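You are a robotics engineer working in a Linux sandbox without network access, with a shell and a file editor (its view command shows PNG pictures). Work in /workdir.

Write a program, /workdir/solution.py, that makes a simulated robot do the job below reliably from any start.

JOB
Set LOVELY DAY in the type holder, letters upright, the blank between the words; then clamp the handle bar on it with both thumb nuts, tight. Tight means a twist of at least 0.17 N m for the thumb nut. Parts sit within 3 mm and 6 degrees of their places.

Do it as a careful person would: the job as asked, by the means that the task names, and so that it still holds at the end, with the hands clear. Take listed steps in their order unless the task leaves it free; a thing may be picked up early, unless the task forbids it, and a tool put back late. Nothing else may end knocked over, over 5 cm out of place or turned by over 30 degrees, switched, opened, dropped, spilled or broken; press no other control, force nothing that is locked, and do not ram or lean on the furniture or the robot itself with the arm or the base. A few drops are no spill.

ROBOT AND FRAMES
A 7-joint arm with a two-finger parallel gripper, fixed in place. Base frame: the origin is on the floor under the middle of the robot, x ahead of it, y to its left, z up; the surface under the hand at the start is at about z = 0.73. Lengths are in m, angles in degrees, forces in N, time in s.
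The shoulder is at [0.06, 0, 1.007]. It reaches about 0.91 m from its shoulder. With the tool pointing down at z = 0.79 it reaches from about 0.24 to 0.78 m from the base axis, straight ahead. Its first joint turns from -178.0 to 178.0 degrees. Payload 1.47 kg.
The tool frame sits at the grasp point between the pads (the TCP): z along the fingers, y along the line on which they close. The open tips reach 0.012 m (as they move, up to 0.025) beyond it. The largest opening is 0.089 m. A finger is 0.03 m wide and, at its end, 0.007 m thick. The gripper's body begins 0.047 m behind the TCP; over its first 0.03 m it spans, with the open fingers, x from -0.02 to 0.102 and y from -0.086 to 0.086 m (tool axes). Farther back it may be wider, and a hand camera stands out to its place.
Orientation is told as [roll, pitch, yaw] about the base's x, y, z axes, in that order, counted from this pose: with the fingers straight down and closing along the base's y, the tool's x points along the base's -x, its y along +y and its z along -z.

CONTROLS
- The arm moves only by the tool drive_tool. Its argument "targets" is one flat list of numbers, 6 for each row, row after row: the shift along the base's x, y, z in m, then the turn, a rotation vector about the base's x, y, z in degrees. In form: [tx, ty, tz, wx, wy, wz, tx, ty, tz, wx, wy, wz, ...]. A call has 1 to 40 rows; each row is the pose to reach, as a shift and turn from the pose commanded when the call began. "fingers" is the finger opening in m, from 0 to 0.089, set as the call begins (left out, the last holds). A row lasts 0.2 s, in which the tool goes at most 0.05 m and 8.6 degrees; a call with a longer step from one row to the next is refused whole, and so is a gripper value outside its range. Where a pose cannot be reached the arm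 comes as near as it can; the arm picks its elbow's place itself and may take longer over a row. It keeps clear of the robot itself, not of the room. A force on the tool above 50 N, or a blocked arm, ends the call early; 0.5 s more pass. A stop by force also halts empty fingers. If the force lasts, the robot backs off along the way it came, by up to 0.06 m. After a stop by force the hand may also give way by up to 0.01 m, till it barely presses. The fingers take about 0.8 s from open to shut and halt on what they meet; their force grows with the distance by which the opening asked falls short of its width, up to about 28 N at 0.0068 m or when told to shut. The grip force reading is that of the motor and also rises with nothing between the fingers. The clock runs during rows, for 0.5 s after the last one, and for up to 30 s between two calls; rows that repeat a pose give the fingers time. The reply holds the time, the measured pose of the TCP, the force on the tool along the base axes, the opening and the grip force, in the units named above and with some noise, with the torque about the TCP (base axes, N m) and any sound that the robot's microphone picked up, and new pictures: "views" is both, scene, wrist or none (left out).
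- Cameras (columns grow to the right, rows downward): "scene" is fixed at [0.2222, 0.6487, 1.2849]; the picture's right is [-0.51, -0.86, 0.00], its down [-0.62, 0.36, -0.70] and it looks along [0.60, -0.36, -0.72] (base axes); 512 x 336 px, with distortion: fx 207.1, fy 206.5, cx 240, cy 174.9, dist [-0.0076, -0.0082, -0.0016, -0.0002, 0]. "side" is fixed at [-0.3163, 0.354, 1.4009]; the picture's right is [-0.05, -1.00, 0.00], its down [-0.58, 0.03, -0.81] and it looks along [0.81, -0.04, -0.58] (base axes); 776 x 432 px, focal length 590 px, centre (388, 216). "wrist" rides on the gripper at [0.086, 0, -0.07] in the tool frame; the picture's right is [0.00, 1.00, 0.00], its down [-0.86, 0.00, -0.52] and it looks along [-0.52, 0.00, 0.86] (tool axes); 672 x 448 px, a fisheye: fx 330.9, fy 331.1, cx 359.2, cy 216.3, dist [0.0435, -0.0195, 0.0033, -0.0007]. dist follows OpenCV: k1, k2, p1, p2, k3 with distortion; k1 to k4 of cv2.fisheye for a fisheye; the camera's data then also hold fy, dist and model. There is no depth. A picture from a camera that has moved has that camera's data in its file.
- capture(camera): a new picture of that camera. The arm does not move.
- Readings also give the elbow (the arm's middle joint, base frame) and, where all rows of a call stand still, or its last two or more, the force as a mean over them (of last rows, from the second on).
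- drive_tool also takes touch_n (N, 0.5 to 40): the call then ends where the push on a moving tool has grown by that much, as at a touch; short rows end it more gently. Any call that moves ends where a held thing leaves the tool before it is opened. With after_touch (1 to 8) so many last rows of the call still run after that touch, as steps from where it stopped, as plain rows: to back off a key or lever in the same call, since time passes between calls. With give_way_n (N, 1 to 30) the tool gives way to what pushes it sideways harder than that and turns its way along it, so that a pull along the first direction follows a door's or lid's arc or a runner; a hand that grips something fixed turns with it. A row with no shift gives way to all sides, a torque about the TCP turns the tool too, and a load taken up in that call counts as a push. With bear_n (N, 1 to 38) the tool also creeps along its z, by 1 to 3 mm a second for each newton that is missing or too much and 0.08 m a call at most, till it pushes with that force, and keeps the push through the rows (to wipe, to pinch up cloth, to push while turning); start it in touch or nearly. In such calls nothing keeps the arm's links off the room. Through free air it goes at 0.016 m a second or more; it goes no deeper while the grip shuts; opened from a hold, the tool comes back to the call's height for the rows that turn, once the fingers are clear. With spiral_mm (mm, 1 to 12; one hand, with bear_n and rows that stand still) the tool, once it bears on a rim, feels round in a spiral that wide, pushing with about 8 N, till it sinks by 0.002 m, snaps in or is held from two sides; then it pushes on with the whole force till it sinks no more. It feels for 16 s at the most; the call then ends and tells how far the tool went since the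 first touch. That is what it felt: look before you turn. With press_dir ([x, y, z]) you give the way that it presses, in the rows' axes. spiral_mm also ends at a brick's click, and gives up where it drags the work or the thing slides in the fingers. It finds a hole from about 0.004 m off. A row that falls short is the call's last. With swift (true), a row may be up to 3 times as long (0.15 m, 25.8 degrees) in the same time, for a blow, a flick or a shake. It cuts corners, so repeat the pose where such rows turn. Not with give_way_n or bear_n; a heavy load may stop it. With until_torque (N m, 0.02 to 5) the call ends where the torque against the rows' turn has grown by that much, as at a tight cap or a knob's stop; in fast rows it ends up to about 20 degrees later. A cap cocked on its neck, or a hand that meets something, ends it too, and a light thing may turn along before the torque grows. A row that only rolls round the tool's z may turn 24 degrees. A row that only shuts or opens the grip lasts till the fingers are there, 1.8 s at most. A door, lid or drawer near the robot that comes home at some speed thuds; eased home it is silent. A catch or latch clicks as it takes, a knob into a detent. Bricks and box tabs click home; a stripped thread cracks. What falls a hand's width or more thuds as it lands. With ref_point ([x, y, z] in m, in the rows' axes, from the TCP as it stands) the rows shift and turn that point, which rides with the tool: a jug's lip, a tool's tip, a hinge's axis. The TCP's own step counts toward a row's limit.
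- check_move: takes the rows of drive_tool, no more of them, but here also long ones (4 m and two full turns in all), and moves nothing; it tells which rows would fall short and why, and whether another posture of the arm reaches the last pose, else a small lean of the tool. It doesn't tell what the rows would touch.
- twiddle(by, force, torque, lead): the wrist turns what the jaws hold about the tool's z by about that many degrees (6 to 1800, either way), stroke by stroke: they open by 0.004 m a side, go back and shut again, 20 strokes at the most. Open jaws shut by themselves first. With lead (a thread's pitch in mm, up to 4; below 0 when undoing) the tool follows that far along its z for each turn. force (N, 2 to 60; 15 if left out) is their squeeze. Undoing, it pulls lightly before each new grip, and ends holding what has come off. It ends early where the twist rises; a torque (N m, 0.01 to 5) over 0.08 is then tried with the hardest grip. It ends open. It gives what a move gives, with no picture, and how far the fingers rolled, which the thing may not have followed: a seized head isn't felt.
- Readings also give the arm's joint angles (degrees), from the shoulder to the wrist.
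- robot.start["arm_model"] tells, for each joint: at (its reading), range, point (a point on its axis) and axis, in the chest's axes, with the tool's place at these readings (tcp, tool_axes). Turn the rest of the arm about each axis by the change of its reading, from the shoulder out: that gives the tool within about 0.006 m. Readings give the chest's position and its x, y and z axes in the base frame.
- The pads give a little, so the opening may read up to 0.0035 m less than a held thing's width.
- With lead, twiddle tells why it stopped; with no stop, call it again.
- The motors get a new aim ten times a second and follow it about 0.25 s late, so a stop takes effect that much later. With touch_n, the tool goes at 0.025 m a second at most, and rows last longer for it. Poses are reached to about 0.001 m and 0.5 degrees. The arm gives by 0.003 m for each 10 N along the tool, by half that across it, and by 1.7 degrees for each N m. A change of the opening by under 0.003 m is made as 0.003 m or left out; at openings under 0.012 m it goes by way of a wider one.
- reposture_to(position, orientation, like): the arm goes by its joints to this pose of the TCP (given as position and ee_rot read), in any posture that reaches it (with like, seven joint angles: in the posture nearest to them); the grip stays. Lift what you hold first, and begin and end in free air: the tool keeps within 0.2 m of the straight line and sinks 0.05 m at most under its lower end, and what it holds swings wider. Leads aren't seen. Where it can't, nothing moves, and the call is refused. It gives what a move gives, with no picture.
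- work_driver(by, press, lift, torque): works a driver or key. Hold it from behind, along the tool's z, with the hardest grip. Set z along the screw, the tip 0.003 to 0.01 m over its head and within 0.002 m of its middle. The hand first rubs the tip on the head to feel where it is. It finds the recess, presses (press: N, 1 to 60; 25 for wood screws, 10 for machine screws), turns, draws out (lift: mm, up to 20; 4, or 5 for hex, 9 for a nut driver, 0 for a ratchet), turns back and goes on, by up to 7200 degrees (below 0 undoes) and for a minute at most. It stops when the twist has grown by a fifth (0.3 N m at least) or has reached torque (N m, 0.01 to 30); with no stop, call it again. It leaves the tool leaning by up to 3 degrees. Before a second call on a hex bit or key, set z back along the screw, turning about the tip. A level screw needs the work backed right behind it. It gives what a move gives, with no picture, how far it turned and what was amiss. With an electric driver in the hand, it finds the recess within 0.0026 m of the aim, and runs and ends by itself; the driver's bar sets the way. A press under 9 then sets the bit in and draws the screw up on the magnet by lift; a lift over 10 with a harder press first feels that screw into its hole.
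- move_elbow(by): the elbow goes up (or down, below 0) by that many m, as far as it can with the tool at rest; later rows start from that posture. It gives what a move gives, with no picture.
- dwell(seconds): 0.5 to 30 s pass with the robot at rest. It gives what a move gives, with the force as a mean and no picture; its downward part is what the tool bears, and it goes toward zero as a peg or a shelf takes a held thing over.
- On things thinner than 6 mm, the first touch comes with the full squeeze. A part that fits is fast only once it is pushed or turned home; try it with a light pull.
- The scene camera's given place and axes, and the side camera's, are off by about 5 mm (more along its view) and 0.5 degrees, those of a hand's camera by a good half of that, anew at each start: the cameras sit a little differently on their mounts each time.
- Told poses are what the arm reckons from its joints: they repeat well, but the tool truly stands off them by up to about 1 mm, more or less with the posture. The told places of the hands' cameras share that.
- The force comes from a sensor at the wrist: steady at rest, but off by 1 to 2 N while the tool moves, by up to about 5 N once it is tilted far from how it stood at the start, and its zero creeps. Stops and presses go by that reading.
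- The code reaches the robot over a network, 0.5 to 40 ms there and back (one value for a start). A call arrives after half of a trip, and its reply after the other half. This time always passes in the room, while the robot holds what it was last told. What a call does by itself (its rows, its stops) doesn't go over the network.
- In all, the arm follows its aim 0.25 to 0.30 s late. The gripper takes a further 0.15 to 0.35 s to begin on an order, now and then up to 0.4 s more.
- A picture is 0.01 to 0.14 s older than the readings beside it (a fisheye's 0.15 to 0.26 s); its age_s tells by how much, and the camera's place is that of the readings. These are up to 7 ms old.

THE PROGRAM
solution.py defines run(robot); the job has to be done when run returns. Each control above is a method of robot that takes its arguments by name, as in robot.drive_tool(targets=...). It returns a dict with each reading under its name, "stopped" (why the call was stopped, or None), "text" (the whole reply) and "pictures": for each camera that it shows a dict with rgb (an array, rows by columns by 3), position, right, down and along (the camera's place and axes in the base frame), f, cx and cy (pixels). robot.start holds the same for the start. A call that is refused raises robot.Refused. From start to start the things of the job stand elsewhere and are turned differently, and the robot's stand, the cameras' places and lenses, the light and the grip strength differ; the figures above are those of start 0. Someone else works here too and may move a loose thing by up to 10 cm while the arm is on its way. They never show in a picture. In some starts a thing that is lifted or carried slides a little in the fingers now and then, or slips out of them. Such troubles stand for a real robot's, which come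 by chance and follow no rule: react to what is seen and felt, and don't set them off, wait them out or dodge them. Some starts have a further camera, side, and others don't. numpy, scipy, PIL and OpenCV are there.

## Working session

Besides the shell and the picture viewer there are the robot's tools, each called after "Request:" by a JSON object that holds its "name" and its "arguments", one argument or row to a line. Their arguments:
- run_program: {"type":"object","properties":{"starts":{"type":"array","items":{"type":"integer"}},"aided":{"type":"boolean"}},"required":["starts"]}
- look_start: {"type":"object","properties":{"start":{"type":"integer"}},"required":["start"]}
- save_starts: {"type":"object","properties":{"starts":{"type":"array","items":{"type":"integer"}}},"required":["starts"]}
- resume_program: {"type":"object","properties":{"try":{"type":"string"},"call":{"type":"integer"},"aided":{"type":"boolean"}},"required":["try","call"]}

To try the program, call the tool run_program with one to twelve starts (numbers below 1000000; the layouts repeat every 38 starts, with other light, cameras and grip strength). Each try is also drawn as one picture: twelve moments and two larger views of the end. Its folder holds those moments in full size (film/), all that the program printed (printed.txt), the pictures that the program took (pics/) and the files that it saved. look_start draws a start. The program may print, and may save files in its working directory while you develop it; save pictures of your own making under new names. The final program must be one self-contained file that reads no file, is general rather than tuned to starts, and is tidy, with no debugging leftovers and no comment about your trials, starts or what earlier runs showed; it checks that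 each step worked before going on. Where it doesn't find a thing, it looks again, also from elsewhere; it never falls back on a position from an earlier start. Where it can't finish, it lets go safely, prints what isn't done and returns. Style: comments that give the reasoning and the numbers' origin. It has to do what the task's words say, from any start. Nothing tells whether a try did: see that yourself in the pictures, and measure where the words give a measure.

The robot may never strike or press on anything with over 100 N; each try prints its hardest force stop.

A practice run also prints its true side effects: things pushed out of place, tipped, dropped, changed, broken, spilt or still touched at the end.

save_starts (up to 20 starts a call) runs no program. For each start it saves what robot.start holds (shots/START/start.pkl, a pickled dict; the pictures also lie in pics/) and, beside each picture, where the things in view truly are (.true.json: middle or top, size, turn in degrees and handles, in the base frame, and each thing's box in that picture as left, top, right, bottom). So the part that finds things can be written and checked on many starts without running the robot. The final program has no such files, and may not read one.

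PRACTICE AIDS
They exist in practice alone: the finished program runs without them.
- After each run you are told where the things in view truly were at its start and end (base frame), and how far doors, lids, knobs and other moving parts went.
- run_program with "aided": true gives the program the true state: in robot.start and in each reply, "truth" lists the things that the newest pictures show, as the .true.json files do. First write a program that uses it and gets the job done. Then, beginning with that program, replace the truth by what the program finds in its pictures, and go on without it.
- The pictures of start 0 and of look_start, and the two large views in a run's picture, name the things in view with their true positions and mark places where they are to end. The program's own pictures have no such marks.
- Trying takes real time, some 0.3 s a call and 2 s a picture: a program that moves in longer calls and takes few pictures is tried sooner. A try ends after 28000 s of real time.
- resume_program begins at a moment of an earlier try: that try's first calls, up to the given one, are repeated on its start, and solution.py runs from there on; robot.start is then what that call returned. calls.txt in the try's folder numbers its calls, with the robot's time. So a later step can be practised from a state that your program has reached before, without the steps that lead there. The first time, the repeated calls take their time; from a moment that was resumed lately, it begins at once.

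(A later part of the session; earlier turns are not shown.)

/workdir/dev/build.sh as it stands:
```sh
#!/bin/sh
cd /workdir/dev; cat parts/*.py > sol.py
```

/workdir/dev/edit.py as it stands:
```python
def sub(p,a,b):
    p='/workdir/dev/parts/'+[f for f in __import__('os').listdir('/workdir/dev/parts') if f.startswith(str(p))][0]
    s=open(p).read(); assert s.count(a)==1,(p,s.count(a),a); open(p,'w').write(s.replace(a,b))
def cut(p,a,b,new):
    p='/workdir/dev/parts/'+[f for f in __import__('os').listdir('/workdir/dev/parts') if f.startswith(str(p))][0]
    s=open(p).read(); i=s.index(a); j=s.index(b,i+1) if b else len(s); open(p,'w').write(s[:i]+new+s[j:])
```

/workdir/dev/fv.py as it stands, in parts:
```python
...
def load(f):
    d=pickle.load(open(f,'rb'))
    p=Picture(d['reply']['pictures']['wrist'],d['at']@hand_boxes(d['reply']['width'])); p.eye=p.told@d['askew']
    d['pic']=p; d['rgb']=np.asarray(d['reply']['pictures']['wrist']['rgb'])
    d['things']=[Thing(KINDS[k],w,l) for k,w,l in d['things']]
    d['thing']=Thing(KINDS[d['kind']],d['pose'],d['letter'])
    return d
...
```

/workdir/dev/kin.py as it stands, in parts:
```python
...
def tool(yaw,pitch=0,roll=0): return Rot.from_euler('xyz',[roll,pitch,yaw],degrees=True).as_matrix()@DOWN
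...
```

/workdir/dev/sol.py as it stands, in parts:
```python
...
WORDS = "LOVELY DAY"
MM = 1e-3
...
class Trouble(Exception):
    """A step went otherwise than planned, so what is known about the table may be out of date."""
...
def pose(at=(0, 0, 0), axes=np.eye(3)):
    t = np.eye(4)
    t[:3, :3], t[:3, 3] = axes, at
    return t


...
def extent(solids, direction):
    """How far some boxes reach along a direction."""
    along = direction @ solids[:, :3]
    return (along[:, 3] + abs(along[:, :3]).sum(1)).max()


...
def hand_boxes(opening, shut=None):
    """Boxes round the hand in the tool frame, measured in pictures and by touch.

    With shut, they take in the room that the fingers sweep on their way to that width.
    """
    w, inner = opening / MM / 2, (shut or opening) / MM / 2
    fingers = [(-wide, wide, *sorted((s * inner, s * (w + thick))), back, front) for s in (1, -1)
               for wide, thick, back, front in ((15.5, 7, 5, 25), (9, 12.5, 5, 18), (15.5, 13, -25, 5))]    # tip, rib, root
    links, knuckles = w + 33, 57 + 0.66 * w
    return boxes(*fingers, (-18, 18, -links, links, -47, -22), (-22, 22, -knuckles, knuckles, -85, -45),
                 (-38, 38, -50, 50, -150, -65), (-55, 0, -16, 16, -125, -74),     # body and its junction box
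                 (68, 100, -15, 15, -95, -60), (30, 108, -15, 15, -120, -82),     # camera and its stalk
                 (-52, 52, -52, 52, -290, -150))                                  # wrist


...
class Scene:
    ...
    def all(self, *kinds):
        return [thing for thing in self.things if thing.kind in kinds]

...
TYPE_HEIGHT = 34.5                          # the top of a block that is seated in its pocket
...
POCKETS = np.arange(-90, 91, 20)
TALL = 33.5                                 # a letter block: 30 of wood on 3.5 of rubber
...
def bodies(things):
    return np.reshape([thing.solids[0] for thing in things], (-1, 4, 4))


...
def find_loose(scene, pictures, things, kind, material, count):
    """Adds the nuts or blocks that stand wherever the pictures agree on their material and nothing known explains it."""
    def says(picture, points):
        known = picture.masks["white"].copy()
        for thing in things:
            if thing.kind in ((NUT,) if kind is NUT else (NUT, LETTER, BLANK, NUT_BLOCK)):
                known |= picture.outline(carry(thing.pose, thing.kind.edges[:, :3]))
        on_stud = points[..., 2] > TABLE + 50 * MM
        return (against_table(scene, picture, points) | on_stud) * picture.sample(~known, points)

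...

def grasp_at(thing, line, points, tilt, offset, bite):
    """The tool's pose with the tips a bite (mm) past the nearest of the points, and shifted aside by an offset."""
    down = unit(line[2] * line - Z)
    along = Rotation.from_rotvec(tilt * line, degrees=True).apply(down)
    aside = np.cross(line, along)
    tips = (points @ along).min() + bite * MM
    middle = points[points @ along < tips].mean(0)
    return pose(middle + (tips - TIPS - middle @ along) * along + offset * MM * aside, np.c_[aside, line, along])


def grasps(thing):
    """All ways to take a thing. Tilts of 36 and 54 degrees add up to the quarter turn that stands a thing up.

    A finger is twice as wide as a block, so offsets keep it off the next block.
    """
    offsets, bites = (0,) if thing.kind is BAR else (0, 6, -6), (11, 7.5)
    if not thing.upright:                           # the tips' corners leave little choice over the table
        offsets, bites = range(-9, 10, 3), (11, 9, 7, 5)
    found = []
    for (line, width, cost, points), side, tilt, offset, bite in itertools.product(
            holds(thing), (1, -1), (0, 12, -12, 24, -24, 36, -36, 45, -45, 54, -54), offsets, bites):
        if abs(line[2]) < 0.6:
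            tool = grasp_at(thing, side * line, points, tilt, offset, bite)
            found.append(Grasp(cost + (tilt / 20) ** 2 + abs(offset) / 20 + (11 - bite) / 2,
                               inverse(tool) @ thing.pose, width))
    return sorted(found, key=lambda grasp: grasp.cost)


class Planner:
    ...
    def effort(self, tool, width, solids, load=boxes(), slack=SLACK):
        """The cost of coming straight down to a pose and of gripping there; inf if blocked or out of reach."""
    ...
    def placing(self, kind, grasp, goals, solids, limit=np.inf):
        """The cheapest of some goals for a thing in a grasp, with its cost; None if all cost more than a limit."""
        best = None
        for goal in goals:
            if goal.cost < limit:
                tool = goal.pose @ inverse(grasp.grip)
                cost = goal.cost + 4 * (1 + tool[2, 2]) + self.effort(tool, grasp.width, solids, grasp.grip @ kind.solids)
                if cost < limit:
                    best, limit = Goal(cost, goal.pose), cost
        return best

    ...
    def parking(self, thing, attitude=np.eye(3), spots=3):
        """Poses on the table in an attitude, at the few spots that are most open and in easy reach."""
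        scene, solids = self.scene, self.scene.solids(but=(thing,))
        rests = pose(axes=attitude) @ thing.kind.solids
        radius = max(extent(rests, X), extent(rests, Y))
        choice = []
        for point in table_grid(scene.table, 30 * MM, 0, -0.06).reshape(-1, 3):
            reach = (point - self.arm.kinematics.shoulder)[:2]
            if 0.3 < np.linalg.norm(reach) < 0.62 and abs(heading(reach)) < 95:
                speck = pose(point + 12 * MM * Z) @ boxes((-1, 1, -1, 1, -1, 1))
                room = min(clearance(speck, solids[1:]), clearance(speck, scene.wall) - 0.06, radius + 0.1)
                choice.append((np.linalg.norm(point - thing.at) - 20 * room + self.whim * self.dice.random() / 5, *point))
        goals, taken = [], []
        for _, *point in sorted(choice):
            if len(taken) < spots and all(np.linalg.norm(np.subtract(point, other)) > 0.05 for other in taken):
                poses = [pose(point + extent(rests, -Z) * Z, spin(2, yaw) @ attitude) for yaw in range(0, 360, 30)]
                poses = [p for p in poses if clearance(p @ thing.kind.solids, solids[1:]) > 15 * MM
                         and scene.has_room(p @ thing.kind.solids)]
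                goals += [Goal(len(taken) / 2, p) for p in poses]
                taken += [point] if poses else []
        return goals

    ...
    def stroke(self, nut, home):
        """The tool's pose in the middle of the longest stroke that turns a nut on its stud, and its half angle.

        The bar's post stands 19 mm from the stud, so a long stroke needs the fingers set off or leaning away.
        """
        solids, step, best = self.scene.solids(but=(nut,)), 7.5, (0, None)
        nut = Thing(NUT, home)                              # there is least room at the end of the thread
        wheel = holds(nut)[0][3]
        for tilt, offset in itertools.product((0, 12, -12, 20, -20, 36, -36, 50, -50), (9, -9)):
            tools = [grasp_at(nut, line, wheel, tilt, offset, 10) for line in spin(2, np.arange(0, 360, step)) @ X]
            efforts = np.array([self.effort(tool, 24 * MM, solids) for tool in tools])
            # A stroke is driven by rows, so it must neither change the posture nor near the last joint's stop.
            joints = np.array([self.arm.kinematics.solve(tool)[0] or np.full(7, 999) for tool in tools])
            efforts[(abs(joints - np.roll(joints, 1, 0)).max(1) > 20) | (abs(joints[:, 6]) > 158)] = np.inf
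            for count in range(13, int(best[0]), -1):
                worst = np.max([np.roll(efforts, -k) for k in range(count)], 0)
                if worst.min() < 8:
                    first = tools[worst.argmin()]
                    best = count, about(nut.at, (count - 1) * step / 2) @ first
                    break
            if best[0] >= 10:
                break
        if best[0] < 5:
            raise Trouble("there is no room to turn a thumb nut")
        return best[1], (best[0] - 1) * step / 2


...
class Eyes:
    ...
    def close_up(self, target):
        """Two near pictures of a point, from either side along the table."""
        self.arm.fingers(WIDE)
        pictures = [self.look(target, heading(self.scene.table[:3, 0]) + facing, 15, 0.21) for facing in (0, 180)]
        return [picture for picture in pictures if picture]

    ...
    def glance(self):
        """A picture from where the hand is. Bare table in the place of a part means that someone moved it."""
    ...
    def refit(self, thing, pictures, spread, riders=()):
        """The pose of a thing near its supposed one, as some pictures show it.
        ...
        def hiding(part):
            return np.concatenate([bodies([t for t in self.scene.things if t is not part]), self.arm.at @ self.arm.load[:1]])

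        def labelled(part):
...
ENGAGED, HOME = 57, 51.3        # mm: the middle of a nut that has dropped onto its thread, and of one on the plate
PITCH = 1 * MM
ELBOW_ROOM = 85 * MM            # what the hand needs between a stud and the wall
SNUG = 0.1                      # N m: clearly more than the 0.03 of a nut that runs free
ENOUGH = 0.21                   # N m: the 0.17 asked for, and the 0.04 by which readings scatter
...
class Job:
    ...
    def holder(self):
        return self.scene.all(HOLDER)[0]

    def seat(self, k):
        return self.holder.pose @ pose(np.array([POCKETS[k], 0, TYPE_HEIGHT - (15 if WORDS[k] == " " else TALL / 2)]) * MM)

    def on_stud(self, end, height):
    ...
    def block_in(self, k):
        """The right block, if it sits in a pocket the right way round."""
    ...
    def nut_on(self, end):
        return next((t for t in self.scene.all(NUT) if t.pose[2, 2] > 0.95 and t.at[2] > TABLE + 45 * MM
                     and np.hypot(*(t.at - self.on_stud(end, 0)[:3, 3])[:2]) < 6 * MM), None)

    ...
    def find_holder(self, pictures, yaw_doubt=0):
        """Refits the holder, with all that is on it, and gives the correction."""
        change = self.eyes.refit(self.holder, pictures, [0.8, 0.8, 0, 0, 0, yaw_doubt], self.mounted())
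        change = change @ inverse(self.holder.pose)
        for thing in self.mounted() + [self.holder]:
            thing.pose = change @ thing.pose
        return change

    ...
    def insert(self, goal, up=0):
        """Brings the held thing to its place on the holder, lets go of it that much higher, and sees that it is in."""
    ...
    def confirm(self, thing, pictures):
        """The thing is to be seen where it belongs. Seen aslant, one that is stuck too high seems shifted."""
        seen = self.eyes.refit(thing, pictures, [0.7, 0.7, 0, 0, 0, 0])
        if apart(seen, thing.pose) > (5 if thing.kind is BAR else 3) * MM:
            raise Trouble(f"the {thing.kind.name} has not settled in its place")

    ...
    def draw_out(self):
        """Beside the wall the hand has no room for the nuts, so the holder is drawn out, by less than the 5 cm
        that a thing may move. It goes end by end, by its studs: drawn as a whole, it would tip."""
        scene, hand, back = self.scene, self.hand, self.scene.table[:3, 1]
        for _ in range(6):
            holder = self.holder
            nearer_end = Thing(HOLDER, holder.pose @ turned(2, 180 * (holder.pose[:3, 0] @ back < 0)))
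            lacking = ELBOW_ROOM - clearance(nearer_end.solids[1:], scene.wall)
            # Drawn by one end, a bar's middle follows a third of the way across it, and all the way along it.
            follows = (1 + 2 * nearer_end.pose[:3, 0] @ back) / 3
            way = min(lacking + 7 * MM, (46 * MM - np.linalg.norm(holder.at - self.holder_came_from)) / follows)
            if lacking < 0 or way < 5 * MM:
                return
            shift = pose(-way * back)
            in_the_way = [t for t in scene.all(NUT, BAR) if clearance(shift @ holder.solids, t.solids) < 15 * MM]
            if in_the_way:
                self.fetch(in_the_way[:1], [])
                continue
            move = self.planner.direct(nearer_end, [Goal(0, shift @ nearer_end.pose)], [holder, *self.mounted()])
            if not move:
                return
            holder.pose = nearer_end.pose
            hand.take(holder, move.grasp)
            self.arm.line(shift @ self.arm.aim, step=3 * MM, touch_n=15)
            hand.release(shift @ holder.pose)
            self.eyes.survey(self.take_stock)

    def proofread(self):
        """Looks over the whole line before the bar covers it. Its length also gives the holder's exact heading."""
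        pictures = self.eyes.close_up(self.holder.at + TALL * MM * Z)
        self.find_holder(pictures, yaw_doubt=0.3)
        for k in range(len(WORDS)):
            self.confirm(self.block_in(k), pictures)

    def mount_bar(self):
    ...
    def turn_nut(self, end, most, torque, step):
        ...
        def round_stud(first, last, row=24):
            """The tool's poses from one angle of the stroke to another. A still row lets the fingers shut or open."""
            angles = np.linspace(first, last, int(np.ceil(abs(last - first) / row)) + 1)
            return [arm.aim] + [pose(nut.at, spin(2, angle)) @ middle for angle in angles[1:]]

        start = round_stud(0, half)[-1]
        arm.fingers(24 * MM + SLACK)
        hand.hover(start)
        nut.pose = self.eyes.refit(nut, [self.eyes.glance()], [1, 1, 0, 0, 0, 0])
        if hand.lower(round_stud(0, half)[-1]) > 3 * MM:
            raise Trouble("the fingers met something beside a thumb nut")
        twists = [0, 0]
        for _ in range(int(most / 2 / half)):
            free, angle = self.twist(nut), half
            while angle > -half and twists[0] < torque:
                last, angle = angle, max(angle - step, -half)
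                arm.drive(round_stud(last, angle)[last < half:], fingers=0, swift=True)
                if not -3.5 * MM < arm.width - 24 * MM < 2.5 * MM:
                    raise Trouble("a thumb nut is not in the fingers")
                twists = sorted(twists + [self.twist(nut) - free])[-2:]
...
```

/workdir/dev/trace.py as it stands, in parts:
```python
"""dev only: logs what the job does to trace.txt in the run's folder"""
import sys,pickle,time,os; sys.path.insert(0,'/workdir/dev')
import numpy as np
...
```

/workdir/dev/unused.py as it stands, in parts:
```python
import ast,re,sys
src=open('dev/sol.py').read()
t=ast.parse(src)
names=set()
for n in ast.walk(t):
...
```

```bash
cd /workdir && grep -n "grasp_at\|ELBOW" dev/trace.py; cat > /tmp/e1.py <<'EOF'
import sys; sys.path.insert(0,'/workdir/dev')
from edit import *
sub(30,'''    fingers = [(-wide, wide, *sorted((s * inner, s * (w + thick))), back, front) for s in (1, -1)
               for wide, thick, back, front in ((15.5, 7, 5, 25), (9, 12.5, 5, 18), (15.5, 13, -25, 5))]    # tip, rib, root
''','''    tip, rib, root = (15.5, 7, 5, 25), (9, 12.5, 5, 18), (15.5, 13, -25, 5)
    fingers = [(-wide, wide, *sorted((s * inner, s * (w + thick))), back, front)
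               for s in (1, -1) for wide, thick, back, front in (tip, rib, root)]
''')
sub(60,'''    """Adds the nuts or blocks that stand wherever the pictures agree on their material and nothing known explains it."""''',
 '''    """Adds nuts or blocks wherever the pictures agree on their material and nothing known explains it."""''')
sub(65,'''                cost = goal.cost + 4 * (1 + tool[2, 2]) + self.effort(tool, grasp.width, solids, grasp.grip @ kind.solids)
''','''                cost = goal.cost + 4 * (1 + tool[2, 2])
                cost += self.effort(tool, grasp.width, solids, grasp.grip @ kind.solids)
''')
sub(65,'''                choice.append((np.linalg.norm(point - thing.at) - 20 * room + self.whim * self.dice.random() / 5, *point))
''','''                cost = np.linalg.norm(point - thing.at) - 20 * room + self.whim * self.dice.random() / 5
                choice.append((cost, *point))
''')
sub(65,'def grasp_at(thing, line,','def grasp_at(line,')
sub(65,'grasp_at(thing, side * line,','grasp_at(side * line,')
sub(65,'grasp_at(nut, line,','grasp_at(line,')
sub(70,'''            return np.concatenate([bodies([t for t in self.scene.things if t is not part]), self.arm.at @ self.arm.load[:1]])
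''','''            others = [t for t in self.scene.things if t is not part]
            return np.concatenate([bodies(others), self.arm.at @ self.arm.load[:1]])
''')
sub(80,'''        return self.holder.pose @ pose(np.array([POCKETS[k], 0, TYPE_HEIGHT - (15 if WORDS[k] == " " else TALL / 2)]) * MM)
''','''        middle = TYPE_HEIGHT - (15 if WORDS[k] == " " else TALL / 2)
        return self.holder.pose @ pose(np.array([POCKETS[k], 0, middle]) * MM)
''')
sub(80,'''PITCH = 1 * MM
ELBOW_ROOM = 85 * MM            # what the hand needs between a stud and the wall
''','''PITCH = 1 * MM                  # the studs' thread is M6
STUD_ROOM = 85 * MM             # from a stud to the wall: the 78 mm out to the hand's knuckles, and a margin
''')
sub(80,'lacking = ELBOW_ROOM','lacking = STUD_ROOM')
sub(80,'''        pictures = self.eyes.close_up(self.holder.at + TALL * MM * Z)
        self.find_holder(pictures, yaw_doubt=0.3)
        for k in range(len(WORDS)):
            self.confirm(self.block_in(k), pictures)
''','''        line = [self.block_in(k) for k in range(len(WORDS))]
        if not all(line):
            raise Trouble("a block is out of its pocket")
        pictures = self.eyes.close_up(self.holder.at + TALL * MM * Z)
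        self.find_holder(pictures, yaw_doubt=0.3)
        for block in line:
            self.confirm(block, pictures)
''')
sub(80,'''        nut.pose = self.eyes.refit(nut, [self.eyes.glance()], [1, 1, 0, 0, 0, 0])
        if hand.lower''','''        nut.pose = self.eyes.refit(nut, [self.eyes.glance()], [1, 1, 0, 0, 0, 0])
        if not self.nut_on(end):
            raise Trouble("a thumb nut is not on its stud")
        if hand.lower''')
EOF
python3 /tmp/e1.py && sh dev/build.sh && awk 'length > 120 {print FILENAME":"FNR": "length}' dev/sol.py; python3 dev/unused.py; python3 - <<'EOF'
import sys; sys.path.insert(0,'/workdir/dev')
import sol, numpy as np
b=sol.hand_boxes(0.032,0.024)
print(sol.extent(b,sol.Y), sol.extent(b[:-1],sol.Y))
EOF
```

```text
['_', '__init__', 'run']
0.06756000000000001 0.06756000000000001
```

```bash
cd /workdir && cat > /tmp/e2.py <<'EOF'
import sys; sys.path.insert(0,'/workdir/dev')
from edit import *
sub(80,"the 78 mm out to","the 68 mm out to")
sub(80,"# the studs' thread is M6","# measured, and the usual one on a stud of 6 mm")
EOF
python3 /tmp/e2.py && sh dev/build.sh && cp dev/sol.py solution.py && python3 -c "import solution; print('ok')"
```

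```text
ok
```

Request:
{"name": "run_program", "arguments": {
  "starts": [240,241,242,243,244,245,246,247,248,249,250,251],
  "aided": false
}}

```text
start 240: the program ran to its end; ended at 909 s after 594 calls; force stops 0; side effects: none; picture: runs/050_start240/film.png
truly, at the start (base frame, m): type holder middle [0.473, 0.344, 0.756], turned 132.0 degrees; letter block middle [0.561, 0.401, 0.747], turned 138.0 degrees; letter block middle [0.493, 0.212, 0.747], turned 63.0 degrees; letter block middle [0.208, 0.571, 0.747], turned 33.0 degrees; blank block middle [0.436, 0.535, 0.745], turned 166.0 degrees; letter block middle [0.629, 0.389, 0.747], turned -62.0 degrees; letter block middle [0.526, 0.451, 0.747], turned -132.0 degrees; letter block middle [0.344, 0.632, 0.747], turned -118.0 degrees; letter block middle [0.14, 0.472, 0.747], turned 75.0 degrees; letter block middle [0.373, 0.287, 0.747], turned 43.0 degrees; letter block middle [0.607, 0.43, 0.747], turned 29.0 degrees; handle bar middle [0.742, 0.218, 0.757], turned 141.0 degrees; thumb nut middle [0.447, 0.151, 0.738], turned 35.0 degrees; thumb nut middle [0.597, 0.083, 0.738], turned 31.0 degrees; type rest middle [0.302, 0.497, 0.739], turned -45.0 degrees
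truly, at the end (base frame, m): type holder middle [0.471, 0.341, 0.756], turned 132.0 degrees; letter block middle [0.518, 0.289, 0.748], turned -49.0 degrees; letter block middle [0.531, 0.274, 0.748], turned -48.0 degrees; letter block middle [0.451, 0.363, 0.748], turned -48.0 degrees; blank block middle [0.49, 0.318, 0.749], turned -48.0 degrees; letter block middle [0.464, 0.348, 0.748], turned -48.0 degrees; letter block middle [0.504, 0.303, 0.748], turned -48.0 degrees; letter block middle [0.424, 0.393, 0.748], turned -49.0 degrees; letter block middle [0.477, 0.333, 0.748], turned -48.0 degrees; letter block middle [0.437, 0.378, 0.748], turned -48.0 degrees; letter block middle [0.411, 0.407, 0.748], turned -48.0 degrees; handle bar middle [0.471, 0.341, 0.792], turned -48.0 degrees; thumb nut middle [0.549, 0.253, 0.781], turned 159.0 degrees; thumb nut middle [0.392, 0.429, 0.781], turned 77.0 degrees; type rest middle [0.302, 0.497, 0.739], turned -45.0 degrees; nut block middle [0.638, 0.161, 0.741], turned -45.0 degrees
truly, parts that move: light switch rocker turns from -7 (shut) to 7 (open) degrees: 7 at the start, 7 to 7 on the way, 7 at the end
Done: the type is set and clamped.

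start 241: the program ran to its end; ended at 968 s after 651 calls; force stops 0; side effects: none; picture: runs/050_start241/film.png
truly, at the start (base frame, m): type holder middle [0.553, 0.316, 0.756], turned -45.0 degrees; letter block middle [0.409, 0.233, 0.747], turned -16.0 degrees; letter block middle [0.277, 0.651, 0.747], turned -129.0 degrees; letter block middle [0.268, 0.392, 0.747], turned -77.0 degrees; blank block middle [0.194, 0.479, 0.745], turned -174.0 degrees; letter block middle [0.481, 0.162, 0.747], turned -157.0 degrees; letter block middle [0.489, 0.212, 0.747], turned 176.0 degrees; letter block middle [0.568, 0.126, 0.747], turned -120.0 degrees; letter block middle [0.32, 0.602, 0.74], turned -154.0 degrees; letter block middle [0.456, 0.324, 0.747], turned 9.0 degrees; letter block middle [0.244, 0.436, 0.747], turned 89.0 degrees; handle bar middle [0.552, 0.523, 0.757], turned -56.0 degrees; thumb nut middle [0.784, 0.289, 0.738], turned 120.0 degrees; thumb nut middle [0.514, 0.267, 0.738], turned 29.0 degrees; type rest middle [0.373, 0.497, 0.739], turned -45.0 degrees
truly, at the end (base frame, m): type holder middle [0.554, 0.315, 0.756], turned -45.0 degrees; letter block middle [0.604, 0.265, 0.748], turned -45.0 degrees; letter block middle [0.618, 0.251, 0.748], turned -45.0 degrees; letter block middle [0.533, 0.336, 0.748], turned -45.0 degrees; blank block middle [0.576, 0.293, 0.749], turned -46.0 degrees; letter block middle [0.548, 0.322, 0.748], turned -46.0 degrees; letter block middle [0.589, 0.279, 0.748], turned -45.0 degrees; letter block middle [0.505, 0.364, 0.748], turned -45.0 degrees; letter block middle [0.562, 0.307, 0.748], turned -46.0 degrees; letter block middle [0.519, 0.35, 0.748], turned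 -46.0 degrees; letter block middle [0.491, 0.379, 0.748], turned -45.0 degrees; handle bar middle [0.554, 0.316, 0.792], turned -45.0 degrees; thumb nut middle [0.637, 0.23, 0.781], turned 46.0 degrees; thumb nut middle [0.471, 0.399, 0.781], turned -81.0 degrees; type rest middle [0.373, 0.497, 0.739], turned -45.0 degrees; nut block middle [0.709, 0.161, 0.741], turned -45.0 degrees
truly, parts that move: light switch rocker turns from -7 (shut) to 7 (open) degrees: 7 at the start, 7 to 7 on the way, 7 at the end
Done: the type is set and clamped.

start 242: the program ran to its end; ended at 1189 s after 732 calls; force stops 0; side effects: none; picture: runs/050_start242/film.png
truly, at the start (base frame, m): type holder middle [0.622, 0.233, 0.756], turned -51.0 degrees; letter block middle [0.444, 0.186, 0.747], turned -21.0 degrees; letter block middle [0.387, 0.229, 0.747], turned -113.0 degrees; letter block middle [0.377, 0.549, 0.747], turned -45.0 degrees; blank block middle [0.483, 0.219, 0.745], turned -95.0 degrees; letter block middle [0.497, 0.471, 0.738], turned 81.0 degrees; letter block middle [0.312, 0.446, 0.747], turned 14.0 degrees; letter block middle [0.414, 0.604, 0.747], turned 63.0 degrees; letter block middle [0.739, 0.205, 0.747], turned -143.0 degrees; letter block middle [0.606, 0.133, 0.747], turned 158.0 degrees; letter block middle [0.656, 0.438, 0.747], turned 68.0 degrees; handle bar middle [0.539, 0.475, 0.757], turned 129.0 degrees; thumb nut middle [0.469, 0.11, 0.738], turned 149.0 degrees; thumb nut middle [0.769, -0.014, 0.738], turned 110.0 degrees; type rest middle [0.432, 0.369, 0.739], turned -44.0 degrees
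truly, at the end (base frame, m): type holder middle [0.619, 0.231, 0.756], turned -52.0 degrees; letter block middle [0.663, 0.176, 0.748], turned -52.0 degrees; letter block middle [0.625, 0.223, 0.748], turned -52.0 degrees; letter block middle [0.601, 0.255, 0.748], turned -52.0 degrees; blank block middle [0.638, 0.207, 0.749], turned -52.0 degrees; letter block middle [0.564, 0.302, 0.748], turned -52.0 degrees; letter block middle [0.65, 0.191, 0.748], turned -51.0 degrees; letter block middle [0.576, 0.286, 0.748], turned -51.0 degrees; letter block middle [0.675, 0.16, 0.748], turned -52.0 degrees; letter block middle [0.588, 0.27, 0.748], turned -52.0 degrees; letter block middle [0.613, 0.238, 0.748], turned -52.0 degrees; handle bar middle [0.62, 0.232, 0.792], turned 128.0 degrees; thumb nut middle [0.693, 0.138, 0.781], turned 113.0 degrees; thumb nut middle [0.546, 0.324, 0.781], turned -50.0 degrees; type rest middle [0.432, 0.369, 0.739], turned -44.0 degrees; nut block middle [0.744, 0.055, 0.741], turned -45.0 degrees
truly, parts that move: light switch rocker turns from -7 (shut) to 7 (open) degrees: 7 at the start, 7 to 7 on the way, 7 at the end
Mishap: the held thing left the tool.
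Done: the type is set and clamped.

start 243: the program ran to its end; ended at 953 s after 620 calls; force stops 0; side effects: none; picture: runs/050_start243/film.png
truly, at the start (base frame, m): type holder middle [0.509, 0.248, 0.756], turned -45.0 degrees; letter block middle [0.205, 0.374, 0.747], turned 179.0 degrees; letter block middle [0.241, 0.413, 0.747], turned 170.0 degrees; letter block middle [0.396, 0.175, 0.747], turned 60.0 degrees; blank block middle [0.483, 0.442, 0.74], turned -136.0 degrees; letter block middle [0.274, 0.333, 0.747], turned -99.0 degrees; letter block middle [0.471, 0.412, 0.747], turned 178.0 degrees; letter block middle [0.578, 0.465, 0.747], turned -111.0 degrees; letter block middle [0.272, 0.587, 0.747], turned -9.0 degrees; letter block middle [0.694, 0.333, 0.747], turned -175.0 degrees; letter block middle [0.517, 0.353, 0.747], turned 96.0 degrees; handle bar middle [0.649, 0.3, 0.757], turned -47.0 degrees; thumb nut middle [0.53, 0.146, 0.738], turned 28.0 degrees; thumb nut middle [0.59, 0.063, 0.738], turned 84.0 degrees; nut block middle [0.674, 0.126, 0.741], turned -45.0 degrees
truly, at the end (base frame, m): type holder middle [0.508, 0.247, 0.756], turned -46.0 degrees; letter block middle [0.557, 0.197, 0.748], turned -45.0 degrees; letter block middle [0.571, 0.183, 0.748], turned -46.0 degrees; letter block middle [0.487, 0.268, 0.748], turned -46.0 degrees; blank block middle [0.529, 0.225, 0.749], turned -46.0 degrees; letter block middle [0.501, 0.254, 0.748], turned -46.0 degrees; letter block middle [0.543, 0.212, 0.748], turned -46.0 degrees; letter block middle [0.459, 0.297, 0.748], turned -46.0 degrees; letter block middle [0.515, 0.24, 0.748], turned -46.0 degrees; letter block middle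 [0.473, 0.283, 0.748], turned -46.0 degrees; letter block middle [0.445, 0.311, 0.748], turned -46.0 degrees; handle bar middle [0.508, 0.248, 0.792], turned -46.0 degrees; thumb nut middle [0.426, 0.332, 0.781], turned 86.0 degrees; thumb nut middle [0.59, 0.162, 0.781], turned -156.0 degrees; type rest middle [0.339, 0.475, 0.739], turned -49.0 degrees; nut block middle [0.674, 0.126, 0.741], turned -45.0 degrees
truly, parts that move: light switch rocker turns from -7 (shut) to 7 (open) degrees: 7 at the start, 7 to 7 on the way, 7 at the end
Done: the type is set and clamped.

start 244: the program ran to its end; ended at 1256 s after 777 calls; force stops 0; side effects: none; picture: runs/050_start244/film.png
truly, at the start (base frame, m): type holder middle [0.359, 0.339, 0.756], turned -93.0 degrees; letter block middle [0.181, 0.429, 0.747], turned 137.0 degrees; letter block middle [0.294, 0.679, 0.747], turned -38.0 degrees; letter block middle [0.452, 0.447, 0.747], turned 156.0 degrees; blank block middle [0.417, 0.613, 0.745], turned 126.0 degrees; letter block middle [0.07, 0.504, 0.747], turned 18.0 degrees; letter block middle [0.107, 0.573, 0.747], turned -28.0 degrees; letter block middle [0.199, 0.398, 0.747], turned 137.0 degrees; letter block middle [0.525, 0.525, 0.747], turned -100.0 degrees; letter block middle [0.414, 0.491, 0.747], turned -120.0 degrees; letter block middle [0.573, 0.514, 0.747], turned -124.0 degrees; handle bar middle [0.543, 0.425, 0.757], turned -45.0 degrees; thumb nut middle [0.616, 0.465, 0.738], turned -34.0 degrees; thumb nut middle [0.533, 0.129, 0.738], turned -106.0 degrees; nut block middle [0.603, 0.196, 0.741], turned -45.0 degrees; type rest middle [0.267, 0.532, 0.739], turned -45.0 degrees
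truly, at the end (base frame, m): type holder middle [0.357, 0.338, 0.756], turned -94.0 degrees; letter block middle [0.352, 0.268, 0.748], turned -94.0 degrees; letter block middle [0.356, 0.328, 0.748], turned -94.0 degrees; letter block middle [0.358, 0.368, 0.748], turned -94.0 degrees; blank block middle [0.354, 0.308, 0.749], turned -94.0 degrees; letter block middle [0.362, 0.427, 0.748], turned -93.0 degrees; letter block middle [0.353, 0.287, 0.748], turned -93.0 degrees; letter block middle [0.361, 0.407, 0.748], turned -93.0 degrees; letter block middle [0.351, 0.248, 0.748], turned -94.0 degrees; letter block middle [0.36, 0.388, 0.748], turned -95.0 degrees; letter block middle [0.357, 0.348, 0.748], turned -94.0 degrees; handle bar middle [0.357, 0.338, 0.792], turned -94.0 degrees; thumb nut middle [0.349, 0.22, 0.781], turned 44.0 degrees; thumb nut middle [0.364, 0.455, 0.781], turned 55.0 degrees; type rest middle [0.267, 0.532, 0.739], turned -45.0 degrees; nut block middle [0.603, 0.196, 0.741], turned -45.0 degrees
truly, parts that move: light switch rocker turns from -7 (shut) to 7 (open) degrees: 7 at the start, 7 to 7 on the way, 7 at the end
Mishap: the held thing left the tool.
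Mishap: the held thing left the tool.
Done: the type is set and clamped.

start 245: the program ran to its end; ended at 942 s after 596 calls; force stops 0; side effects: none; picture: runs/050_start245/film.png
truly, at the start (base frame, m): type holder middle [0.552, 0.137, 0.756], turned -172.0 degrees; letter block middle [0.261, 0.313, 0.747], turned -48.0 degrees; letter block middle [0.398, 0.216, 0.747], turned 142.0 degrees; letter block middle [0.468, 0.508, 0.747], turned 117.0 degrees; blank block middle [0.429, 0.275, 0.745], turned 45.0 degrees; letter block middle [0.343, 0.22, 0.747], turned -150.0 degrees; letter block middle [0.296, 0.545, 0.747], turned 141.0 degrees; letter block middle [0.188, 0.383, 0.747], turned 57.0 degrees; letter block middle [0.471, 0.326, 0.747], turned 108.0 degrees; letter block middle [0.317, 0.271, 0.747], turned 81.0 degrees; letter block middle [0.489, 0.258, 0.747], turned 36.0 degrees; handle bar middle [0.654, 0.332, 0.757], turned -32.0 degrees; thumb nut middle [0.771, 0.183, 0.738], turned -68.0 degrees; thumb nut middle [0.69, 0.006, 0.738], turned -22.0 degrees; nut block middle [0.709, 0.09, 0.741], turned -45.0 degrees
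truly, at the end (base frame, m): type holder middle [0.551, 0.138, 0.756], turned -172.0 degrees; letter block middle [0.621, 0.147, 0.748], turned 8.0 degrees; letter block middle [0.641, 0.151, 0.748], turned 8.0 degrees; letter block middle [0.522, 0.134, 0.748], turned 8.0 degrees; blank block middle [0.581, 0.142, 0.749], turned 9.0 degrees; letter block middle [0.542, 0.137, 0.748], turned 8.0 degrees; letter block middle [0.601, 0.145, 0.748], turned 8.0 degrees; letter block middle [0.483, 0.128, 0.748], turned 8.0 degrees; letter block middle [0.561, 0.139, 0.748], turned 8.0 degrees; letter block middle [0.502, 0.131, 0.748], turned 8.0 degrees; letter block middle [0.463, 0.125, 0.748], turned 8.0 degrees; handle bar middle [0.552, 0.139, 0.792], turned -172.0 degrees; thumb nut middle [0.668, 0.154, 0.781], turned -67.0 degrees; thumb nut middle [0.435, 0.121, 0.781], turned 167.0 degrees; nut block middle [0.709, 0.09, 0.741], turned -45.0 degrees; type rest middle [0.373, 0.426, 0.739], turned -45.0 degrees
Mishap: the held thing left the tool.
Done: the type is set and clamped.

start 246: the program ran to its end; ended at 1109 s after 740 calls; force stops 0; side effects: none; picture: runs/050_start246/film.png
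truly, at the start (base frame, m): type holder middle [0.521, 0.223, 0.756], turned -48.0 degrees; letter block middle [0.286, 0.244, 0.747], turned -122.0 degrees; letter block middle [0.364, 0.183, 0.747], turned -15.0 degrees; letter block middle [0.215, 0.44, 0.747], turned 42.0 degrees; blank block middle [0.381, 0.232, 0.745], turned -153.0 degrees; letter block middle [0.513, 0.082, 0.747], turned -120.0 degrees; letter block middle [0.484, 0.137, 0.747], turned 139.0 degrees; letter block middle [0.614, 0.369, 0.747], turned -13.0 degrees; letter block middle [0.701, 0.243, 0.747], turned -24.0 degrees; letter block middle [0.442, 0.508, 0.747], turned 4.0 degrees; letter block middle [0.443, 0.166, 0.747], turned -162.0 degrees; handle bar middle [0.595, 0.249, 0.757], turned -46.0 degrees; thumb nut middle [0.744, 0.15, 0.738], turned -50.0 degrees; thumb nut middle [0.506, 0.016, 0.738], turned 25.0 degrees; nut block middle [0.674, 0.055, 0.741], turned -45.0 degrees
truly, at the end (base frame, m): type holder middle [0.521, 0.223, 0.756], turned -48.0 degrees; letter block middle [0.568, 0.171, 0.748], turned -48.0 degrees; letter block middle [0.527, 0.215, 0.748], turned -48.0 degrees; letter block middle [0.501, 0.245, 0.748], turned -48.0 degrees; blank block middle [0.541, 0.2, 0.749], turned 132.0 degrees; letter block middle [0.461, 0.289, 0.748], turned -49.0 degrees; letter block middle [0.554, 0.186, 0.748], turned -47.0 degrees; letter block middle [0.474, 0.275, 0.748], turned -48.0 degrees; letter block middle [0.581, 0.156, 0.748], turned -48.0 degrees; letter block middle [0.488, 0.26, 0.748], turned -48.0 degrees; letter block middle [0.514, 0.23, 0.748], turned -48.0 degrees; handle bar middle [0.522, 0.223, 0.792], turned 132.0 degrees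; thumb nut middle [0.442, 0.311, 0.781], turned 101.0 degrees; thumb nut middle [0.6, 0.135, 0.781], turned -179.0 degrees; type rest middle [0.338, 0.391, 0.739], turned -45.0 degrees; nut block middle [0.674, 0.055, 0.741], turned -45.0 degrees
truly, parts that move: light switch rocker turns from -7 (shut) to 7 (open) degrees: 7 at the start, 7 to 7 on the way, 7 at the end
Mishap: the letter block is not in the fingers.
Done: the type is set and clamped.

start 247: the program ran to its end; ended at 955 s after 621 calls; force stops 0; side effects: none; picture: runs/050_start247/film.png
truly, at the start (base frame, m): type holder middle [0.539, 0.25, 0.756], turned -42.0 degrees; letter block middle [0.566, 0.441, 0.747], turned -27.0 degrees; letter block middle [0.5, 0.552, 0.747], turned -68.0 degrees; letter block middle [0.6, 0.293, 0.747], turned 17.0 degrees; blank block middle [0.257, 0.355, 0.745], turned 24.0 degrees; letter block middle [0.519, 0.387, 0.747], turned -34.0 degrees; letter block middle [0.493, 0.104, 0.747], turned -67.0 degrees; letter block middle [0.543, 0.159, 0.747], turned -53.0 degrees; letter block middle [0.645, 0.38, 0.747], turned 71.0 degrees; letter block middle [0.645, 0.271, 0.747], turned 143.0 degrees; letter block middle [0.349, 0.228, 0.747], turned 107.0 degrees; handle bar middle [0.75, 0.227, 0.757], turned 135.0 degrees; thumb nut middle [0.416, 0.234, 0.738], turned -10.0 degrees; thumb nut middle [0.568, 0.093, 0.738], turned -51.0 degrees; nut block middle [0.709, 0.09, 0.741], turned -45.0 degrees
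truly, at the end (base frame, m): type holder middle [0.538, 0.25, 0.756], turned -42.0 degrees; letter block middle [0.589, 0.203, 0.748], turned -43.0 degrees; letter block middle [0.604, 0.189, 0.748], turned -42.0 degrees; letter block middle [0.515, 0.27, 0.748], turned -42.0 degrees; blank block middle [0.56, 0.23, 0.749], turned -42.0 degrees; letter block middle [0.471, 0.31, 0.748], turned -42.0 degrees; letter block middle [0.575, 0.216, 0.748], turned -42.0 degrees; letter block middle [0.486, 0.297, 0.748], turned -42.0 degrees; letter block middle [0.545, 0.243, 0.748], turned -42.0 degrees; letter block middle [0.501, 0.284, 0.748], turned -42.0 degrees; letter block middle [0.53, 0.257, 0.748], turned -42.0 degrees; handle bar middle [0.538, 0.25, 0.792], turned -42.0 degrees; thumb nut middle [0.625, 0.17, 0.781], turned 16.0 degrees; thumb nut middle [0.45, 0.329, 0.781], turned -79.0 degrees; type rest middle [0.373, 0.426, 0.739], turned -45.0 degrees; nut block middle [0.709, 0.09, 0.741], turned -45.0 degrees
truly, parts that move: light switch rocker turns from -7 (shut) to 7 (open) degrees: 7 at the start, 7 to 7 on the way, 7 at the end
Done: the type is set and clamped.

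start 248: the program ran to its end; ended at 1918 s after 1108 calls; force stops 0; side effects: none; picture: runs/050_start248/film.png
truly, at the start (base frame, m): type holder middle [0.439, -0.14, 0.756], turned -97.0 degrees; letter block middle [0.311, -0.003, 0.747], turned 64.0 degrees; letter block middle [0.638, -0.016, 0.747], turned 124.0 degrees; letter block middle [0.337, 0.201, 0.747], turned -17.0 degrees; blank block middle [0.599, -0.102, 0.745], turned -23.0 degrees; letter block middle [0.296, -0.046, 0.747], turned 160.0 degrees; letter block middle [0.368, 0.018, 0.747], turned 30.0 degrees; letter block middle [0.636, 0.138, 0.747], turned 158.0 degrees; letter block middle [0.539, 0.266, 0.747], turned 174.0 degrees; letter block middle [0.366, -0.075, 0.747], turned 164.0 degrees; letter block middle [0.6, 0.075, 0.738], turned -8.0 degrees; handle bar middle [0.548, -0.104, 0.757], turned -89.0 degrees; thumb nut middle [0.309, -0.174, 0.738], turned 60.0 degrees; thumb nut middle [0.467, -0.387, 0.75], turned -37.0 degrees; type rest middle [0.465, 0.138, 0.739], turned -90.0 degrees
truly, at the end (base frame, m): type holder middle [0.436, -0.14, 0.756], turned -97.0 degrees; letter block middle [0.428, -0.209, 0.748], turned -97.0 degrees; letter block middle [0.425, -0.229, 0.748], turned -97.0 degrees; letter block middle [0.439, -0.11, 0.748], turned -97.0 degrees; blank block middle [0.432, -0.17, 0.749], turned 83.0 degrees; letter block middle [0.437, -0.13, 0.748], turned -96.0 degrees; letter block middle [0.43, -0.189, 0.748], turned -97.0 degrees; letter block middle [0.444, -0.07, 0.748], turned -98.0 degrees; letter block middle [0.435, -0.15, 0.748], turned -97.0 degrees; letter block middle [0.442, -0.09, 0.748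], turned -97.0 degrees; letter block middle [0.447, -0.05, 0.748], turned -97.0 degrees; handle bar middle [0.436, -0.14, 0.792], turned 83.0 degrees; thumb nut middle [0.421, -0.257, 0.781], turned 9.0 degrees; thumb nut middle [0.45, -0.023, 0.781], turned 167.0 degrees; type rest middle [0.465, 0.138, 0.739], turned -90.0 degrees; nut block middle [0.478, -0.381, 0.741], turned -114.0 degrees
truly, parts that move: light switch rocker turns from -7 (shut) to 7 (open) degrees: 7 at the start, 7 to 7 on the way, 7 at the end
Mishap: the held thing left the tool.
Mishap: the held thing left the tool.
Mishap: the letter block does not go into its pocket.
Mishap: the thumb nut is not in the fingers.
Mishap: the thumb nut has not settled in its place.
Mishap: the thumb nut is not in the fingers.
Done: the type is set and clamped.

start 249: the program ran to its end; ended at 943 s after 624 calls; force stops 0; side effects: none; picture: runs/050_start249/film.png
truly, at the start (base frame, m): type holder middle [0.41, 0.318, 0.756], turned 1.0 degrees; letter block middle [0.149, 0.591, 0.74], turned 44.0 degrees; letter block middle [0.222, 0.393, 0.747], turned 34.0 degrees; letter block middle [0.3, 0.692, 0.747], turned -149.0 degrees; blank block middle [0.461, 0.511, 0.745], turned 36.0 degrees; letter block middle [0.199, 0.649, 0.747], turned 129.0 degrees; letter block middle [0.376, 0.484, 0.747], turned 48.0 degrees; letter block middle [0.439, 0.63, 0.747], turned -31.0 degrees; letter block middle [0.511, 0.524, 0.747], turned 25.0 degrees; letter block middle [0.149, 0.648, 0.747], turned 37.0 degrees; letter block middle [0.139, 0.475, 0.747], turned 168.0 degrees; handle bar middle [0.579, 0.385, 0.757], turned 136.0 degrees; thumb nut middle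 [0.565, 0.177, 0.738], turned -170.0 degrees; thumb nut middle [0.648, 0.182, 0.738], turned 18.0 degrees; nut block middle [0.583, 0.136, 0.741], turned -43.0 degrees; type rest middle [0.267, 0.532, 0.739], turned -45.0 degrees
truly, at the end (base frame, m): type holder middle [0.41, 0.318, 0.756], turned 1.0 degrees; letter block middle [0.479, 0.32, 0.748], turned 1.0 degrees; letter block middle [0.42, 0.319, 0.748], turned 2.0 degrees; letter block middle [0.38, 0.318, 0.748], turned 1.0 degrees; blank block middle [0.44, 0.319, 0.749], turned -178.0 degrees; letter block middle [0.32, 0.316, 0.748], turned 1.0 degrees; letter block middle [0.459, 0.32, 0.748], turned 1.0 degrees; letter block middle [0.34, 0.317, 0.748], turned 1.0 degrees; letter block middle [0.5, 0.32, 0.748], turned 1.0 degrees; letter block middle [0.36, 0.317, 0.748], turned 1.0 degrees; letter block middle [0.4, 0.319, 0.748], turned 1.0 degrees; handle bar middle [0.41, 0.319, 0.792], turned -179.0 degrees; thumb nut middle [0.292, 0.316, 0.781], turned -139.0 degrees; thumb nut middle [0.528, 0.321, 0.781], turned -134.0 degrees; type rest middle [0.267, 0.532, 0.739], turned -45.0 degrees; nut block middle [0.583, 0.136, 0.741], turned -43.0 degrees
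Done: the type is set and clamped.

start 250: the program ran to its end; ended at 1011 s after 685 calls; force stops 0; side effects: none; picture: runs/050_start250/film.png
truly, at the start (base frame, m): type holder middle [0.573, 0.069, 0.756], turned -159.0 degrees; letter block middle [0.509, 0.404, 0.747], turned -46.0 degrees; letter block middle [0.484, 0.484, 0.747], turned -1.0 degrees; letter block middle [0.561, 0.397, 0.747], turned -51.0 degrees; blank block middle [0.447, 0.187, 0.745], turned -100.0 degrees; letter block middle [0.504, 0.158, 0.747], turned -119.0 degrees; letter block middle [0.538, 0.239, 0.747], turned 71.0 degrees; letter block middle [0.516, 0.311, 0.747], turned 173.0 degrees; letter block middle [0.485, 0.248, 0.747], turned -32.0 degrees; letter block middle [0.428, 0.243, 0.747], turned 34.0 degrees; letter block middle [0.445, 0.463, 0.747], turned 67.0 degrees; handle bar middle [0.644, 0.246, 0.757], turned -44.0 degrees; thumb nut middle [0.764, 0.11, 0.738], turned 126.0 degrees; thumb nut middle [0.706, -0.093, 0.738], turned 158.0 degrees; type rest middle [0.373, 0.355, 0.739], turned -45.0 degrees; nut block middle [0.709, 0.019, 0.741], turned -45.0 degrees
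truly, at the end (base frame, m): type holder middle [0.572, 0.071, 0.756], turned -160.0 degrees; letter block middle [0.507, 0.046, 0.748], turned -160.0 degrees; letter block middle [0.488, 0.039, 0.748], turned -160.0 degrees; letter block middle [0.6, 0.081, 0.748], turned -161.0 degrees; blank block middle [0.544, 0.061, 0.749], turned -160.0 degrees; letter block middle [0.656, 0.102, 0.748], turned -159.0 degrees; letter block middle [0.526, 0.054, 0.748], turned -160.0 degrees; letter block middle [0.638, 0.095, 0.748], turned -160.0 degrees; letter block middle [0.563, 0.067, 0.748], turned -160.0 degrees; letter block middle [0.619, 0.087, 0.748], turned -160.0 degrees; letter block middle [0.582, 0.074, 0.748], turned -159.0 degrees; handle bar middle [0.572, 0.07, 0.792], turned -160.0 degrees; thumb nut middle [0.683, 0.111, 0.781], turned -73.0 degrees; thumb nut middle [0.462, 0.03, 0.781], turned 83.0 degrees; nut block middle [0.709, 0.019, 0.741], turned -45.0 degrees; light switch rocker middle [1.015, 0.025, 1.143], turned to 7.0 degrees (shut -7.0, open 7.0)
truly, parts that move: light switch rocker turns from -7 (shut) to 7 (open) degrees: 7 at the start, 7 to 7 on the way, 7 at the end
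Mishap: the thumb nut is not in the fingers.
Done: the type is set and clamped.

start 251: the program ran to its end; ended at 949 s after 643 calls; force stops 0; side effects: none; picture: runs/050_start251/film.png
truly, at the start (base frame, m): type holder middle [0.589, 0.219, 0.756], turned -44.0 degrees; letter block middle [0.466, 0.226, 0.747], turned 13.0 degrees; letter block middle [0.665, 0.303, 0.747], turned -107.0 degrees; letter block middle [0.244, 0.39, 0.747], turned 116.0 degrees; blank block middle [0.266, 0.425, 0.745], turned -179.0 degrees; letter block middle [0.513, 0.521, 0.747], turned 68.0 degrees; letter block middle [0.639, 0.266, 0.747], turned -54.0 degrees; letter block middle [0.623, 0.337, 0.747], turned -118.0 degrees; letter block middle [0.441, 0.159, 0.747], turned -140.0 degrees; letter block middle [0.336, 0.529, 0.747], turned 62.0 degrees; letter block middle [0.709, 0.267, 0.747], turned 16.0 degrees; handle bar middle [0.655, 0.4, 0.757], turned -50.0 degrees; thumb nut middle [0.484, 0.175, 0.738], turned -158.0 degrees; thumb nut middle [0.702, 0.204, 0.738], turned 142.0 degrees; nut block middle [0.744, 0.055, 0.741], turned -45.0 degrees
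truly, at the end (base frame, m): type holder middle [0.588, 0.217, 0.756], turned -44.0 degrees; letter block middle [0.638, 0.168, 0.748], turned -44.0 degrees; letter block middle [0.652, 0.154, 0.748], turned -45.0 degrees; letter block middle [0.567, 0.237, 0.748], turned -44.0 degrees; blank block middle [0.609, 0.195, 0.749], turned 136.0 degrees; letter block middle [0.523, 0.279, 0.748], turned -44.0 degrees; letter block middle [0.624, 0.182, 0.748], turned -45.0 degrees; letter block middle [0.537, 0.265, 0.748], turned -44.0 degrees; letter block middle [0.595, 0.209, 0.748], turned -44.0 degrees; letter block middle [0.552, 0.251, 0.748], turned -44.0 degrees; letter block middle [0.581, 0.223, 0.748], turned -44.0 degrees; handle bar middle [0.588, 0.217, 0.792], turned 136.0 degrees; thumb nut middle [0.503, 0.299, 0.781], turned -4.0 degrees; thumb nut middle [0.672, 0.134, 0.781], turned 83.0 degrees; type rest middle [0.408, 0.391, 0.739], turned -45.0 degrees; nut block middle [0.744, 0.055, 0.741], turned -45.0 degrees
Done: the type is set and clamped.
```

```bash
cd /workdir && cp solution.py dev/sol_050.py; ls runs | tail -13; ls runs/050_start248 runs/050_start248/film; ls runs/050_start248/pics | wc -l
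```

```text
049_start239
050_start240
050_start241
050_start242
050_start243
050_start244
050_start245
050_start246
050_start247
050_start248
050_start249
050_start250
050_start251
runs/050_start248:
calls.txt
film
film.png
pics
printed.txt
solution.py

runs/050_start248/film:
00_0s.png
01_47s.png
02_113s.png
03_179s.png
04_312s.png
05_428s.png
06_667s.png
07_887s.png
08_1091s.png
09_1358s.png
10_1587s.png
11_1918s.png
366
```

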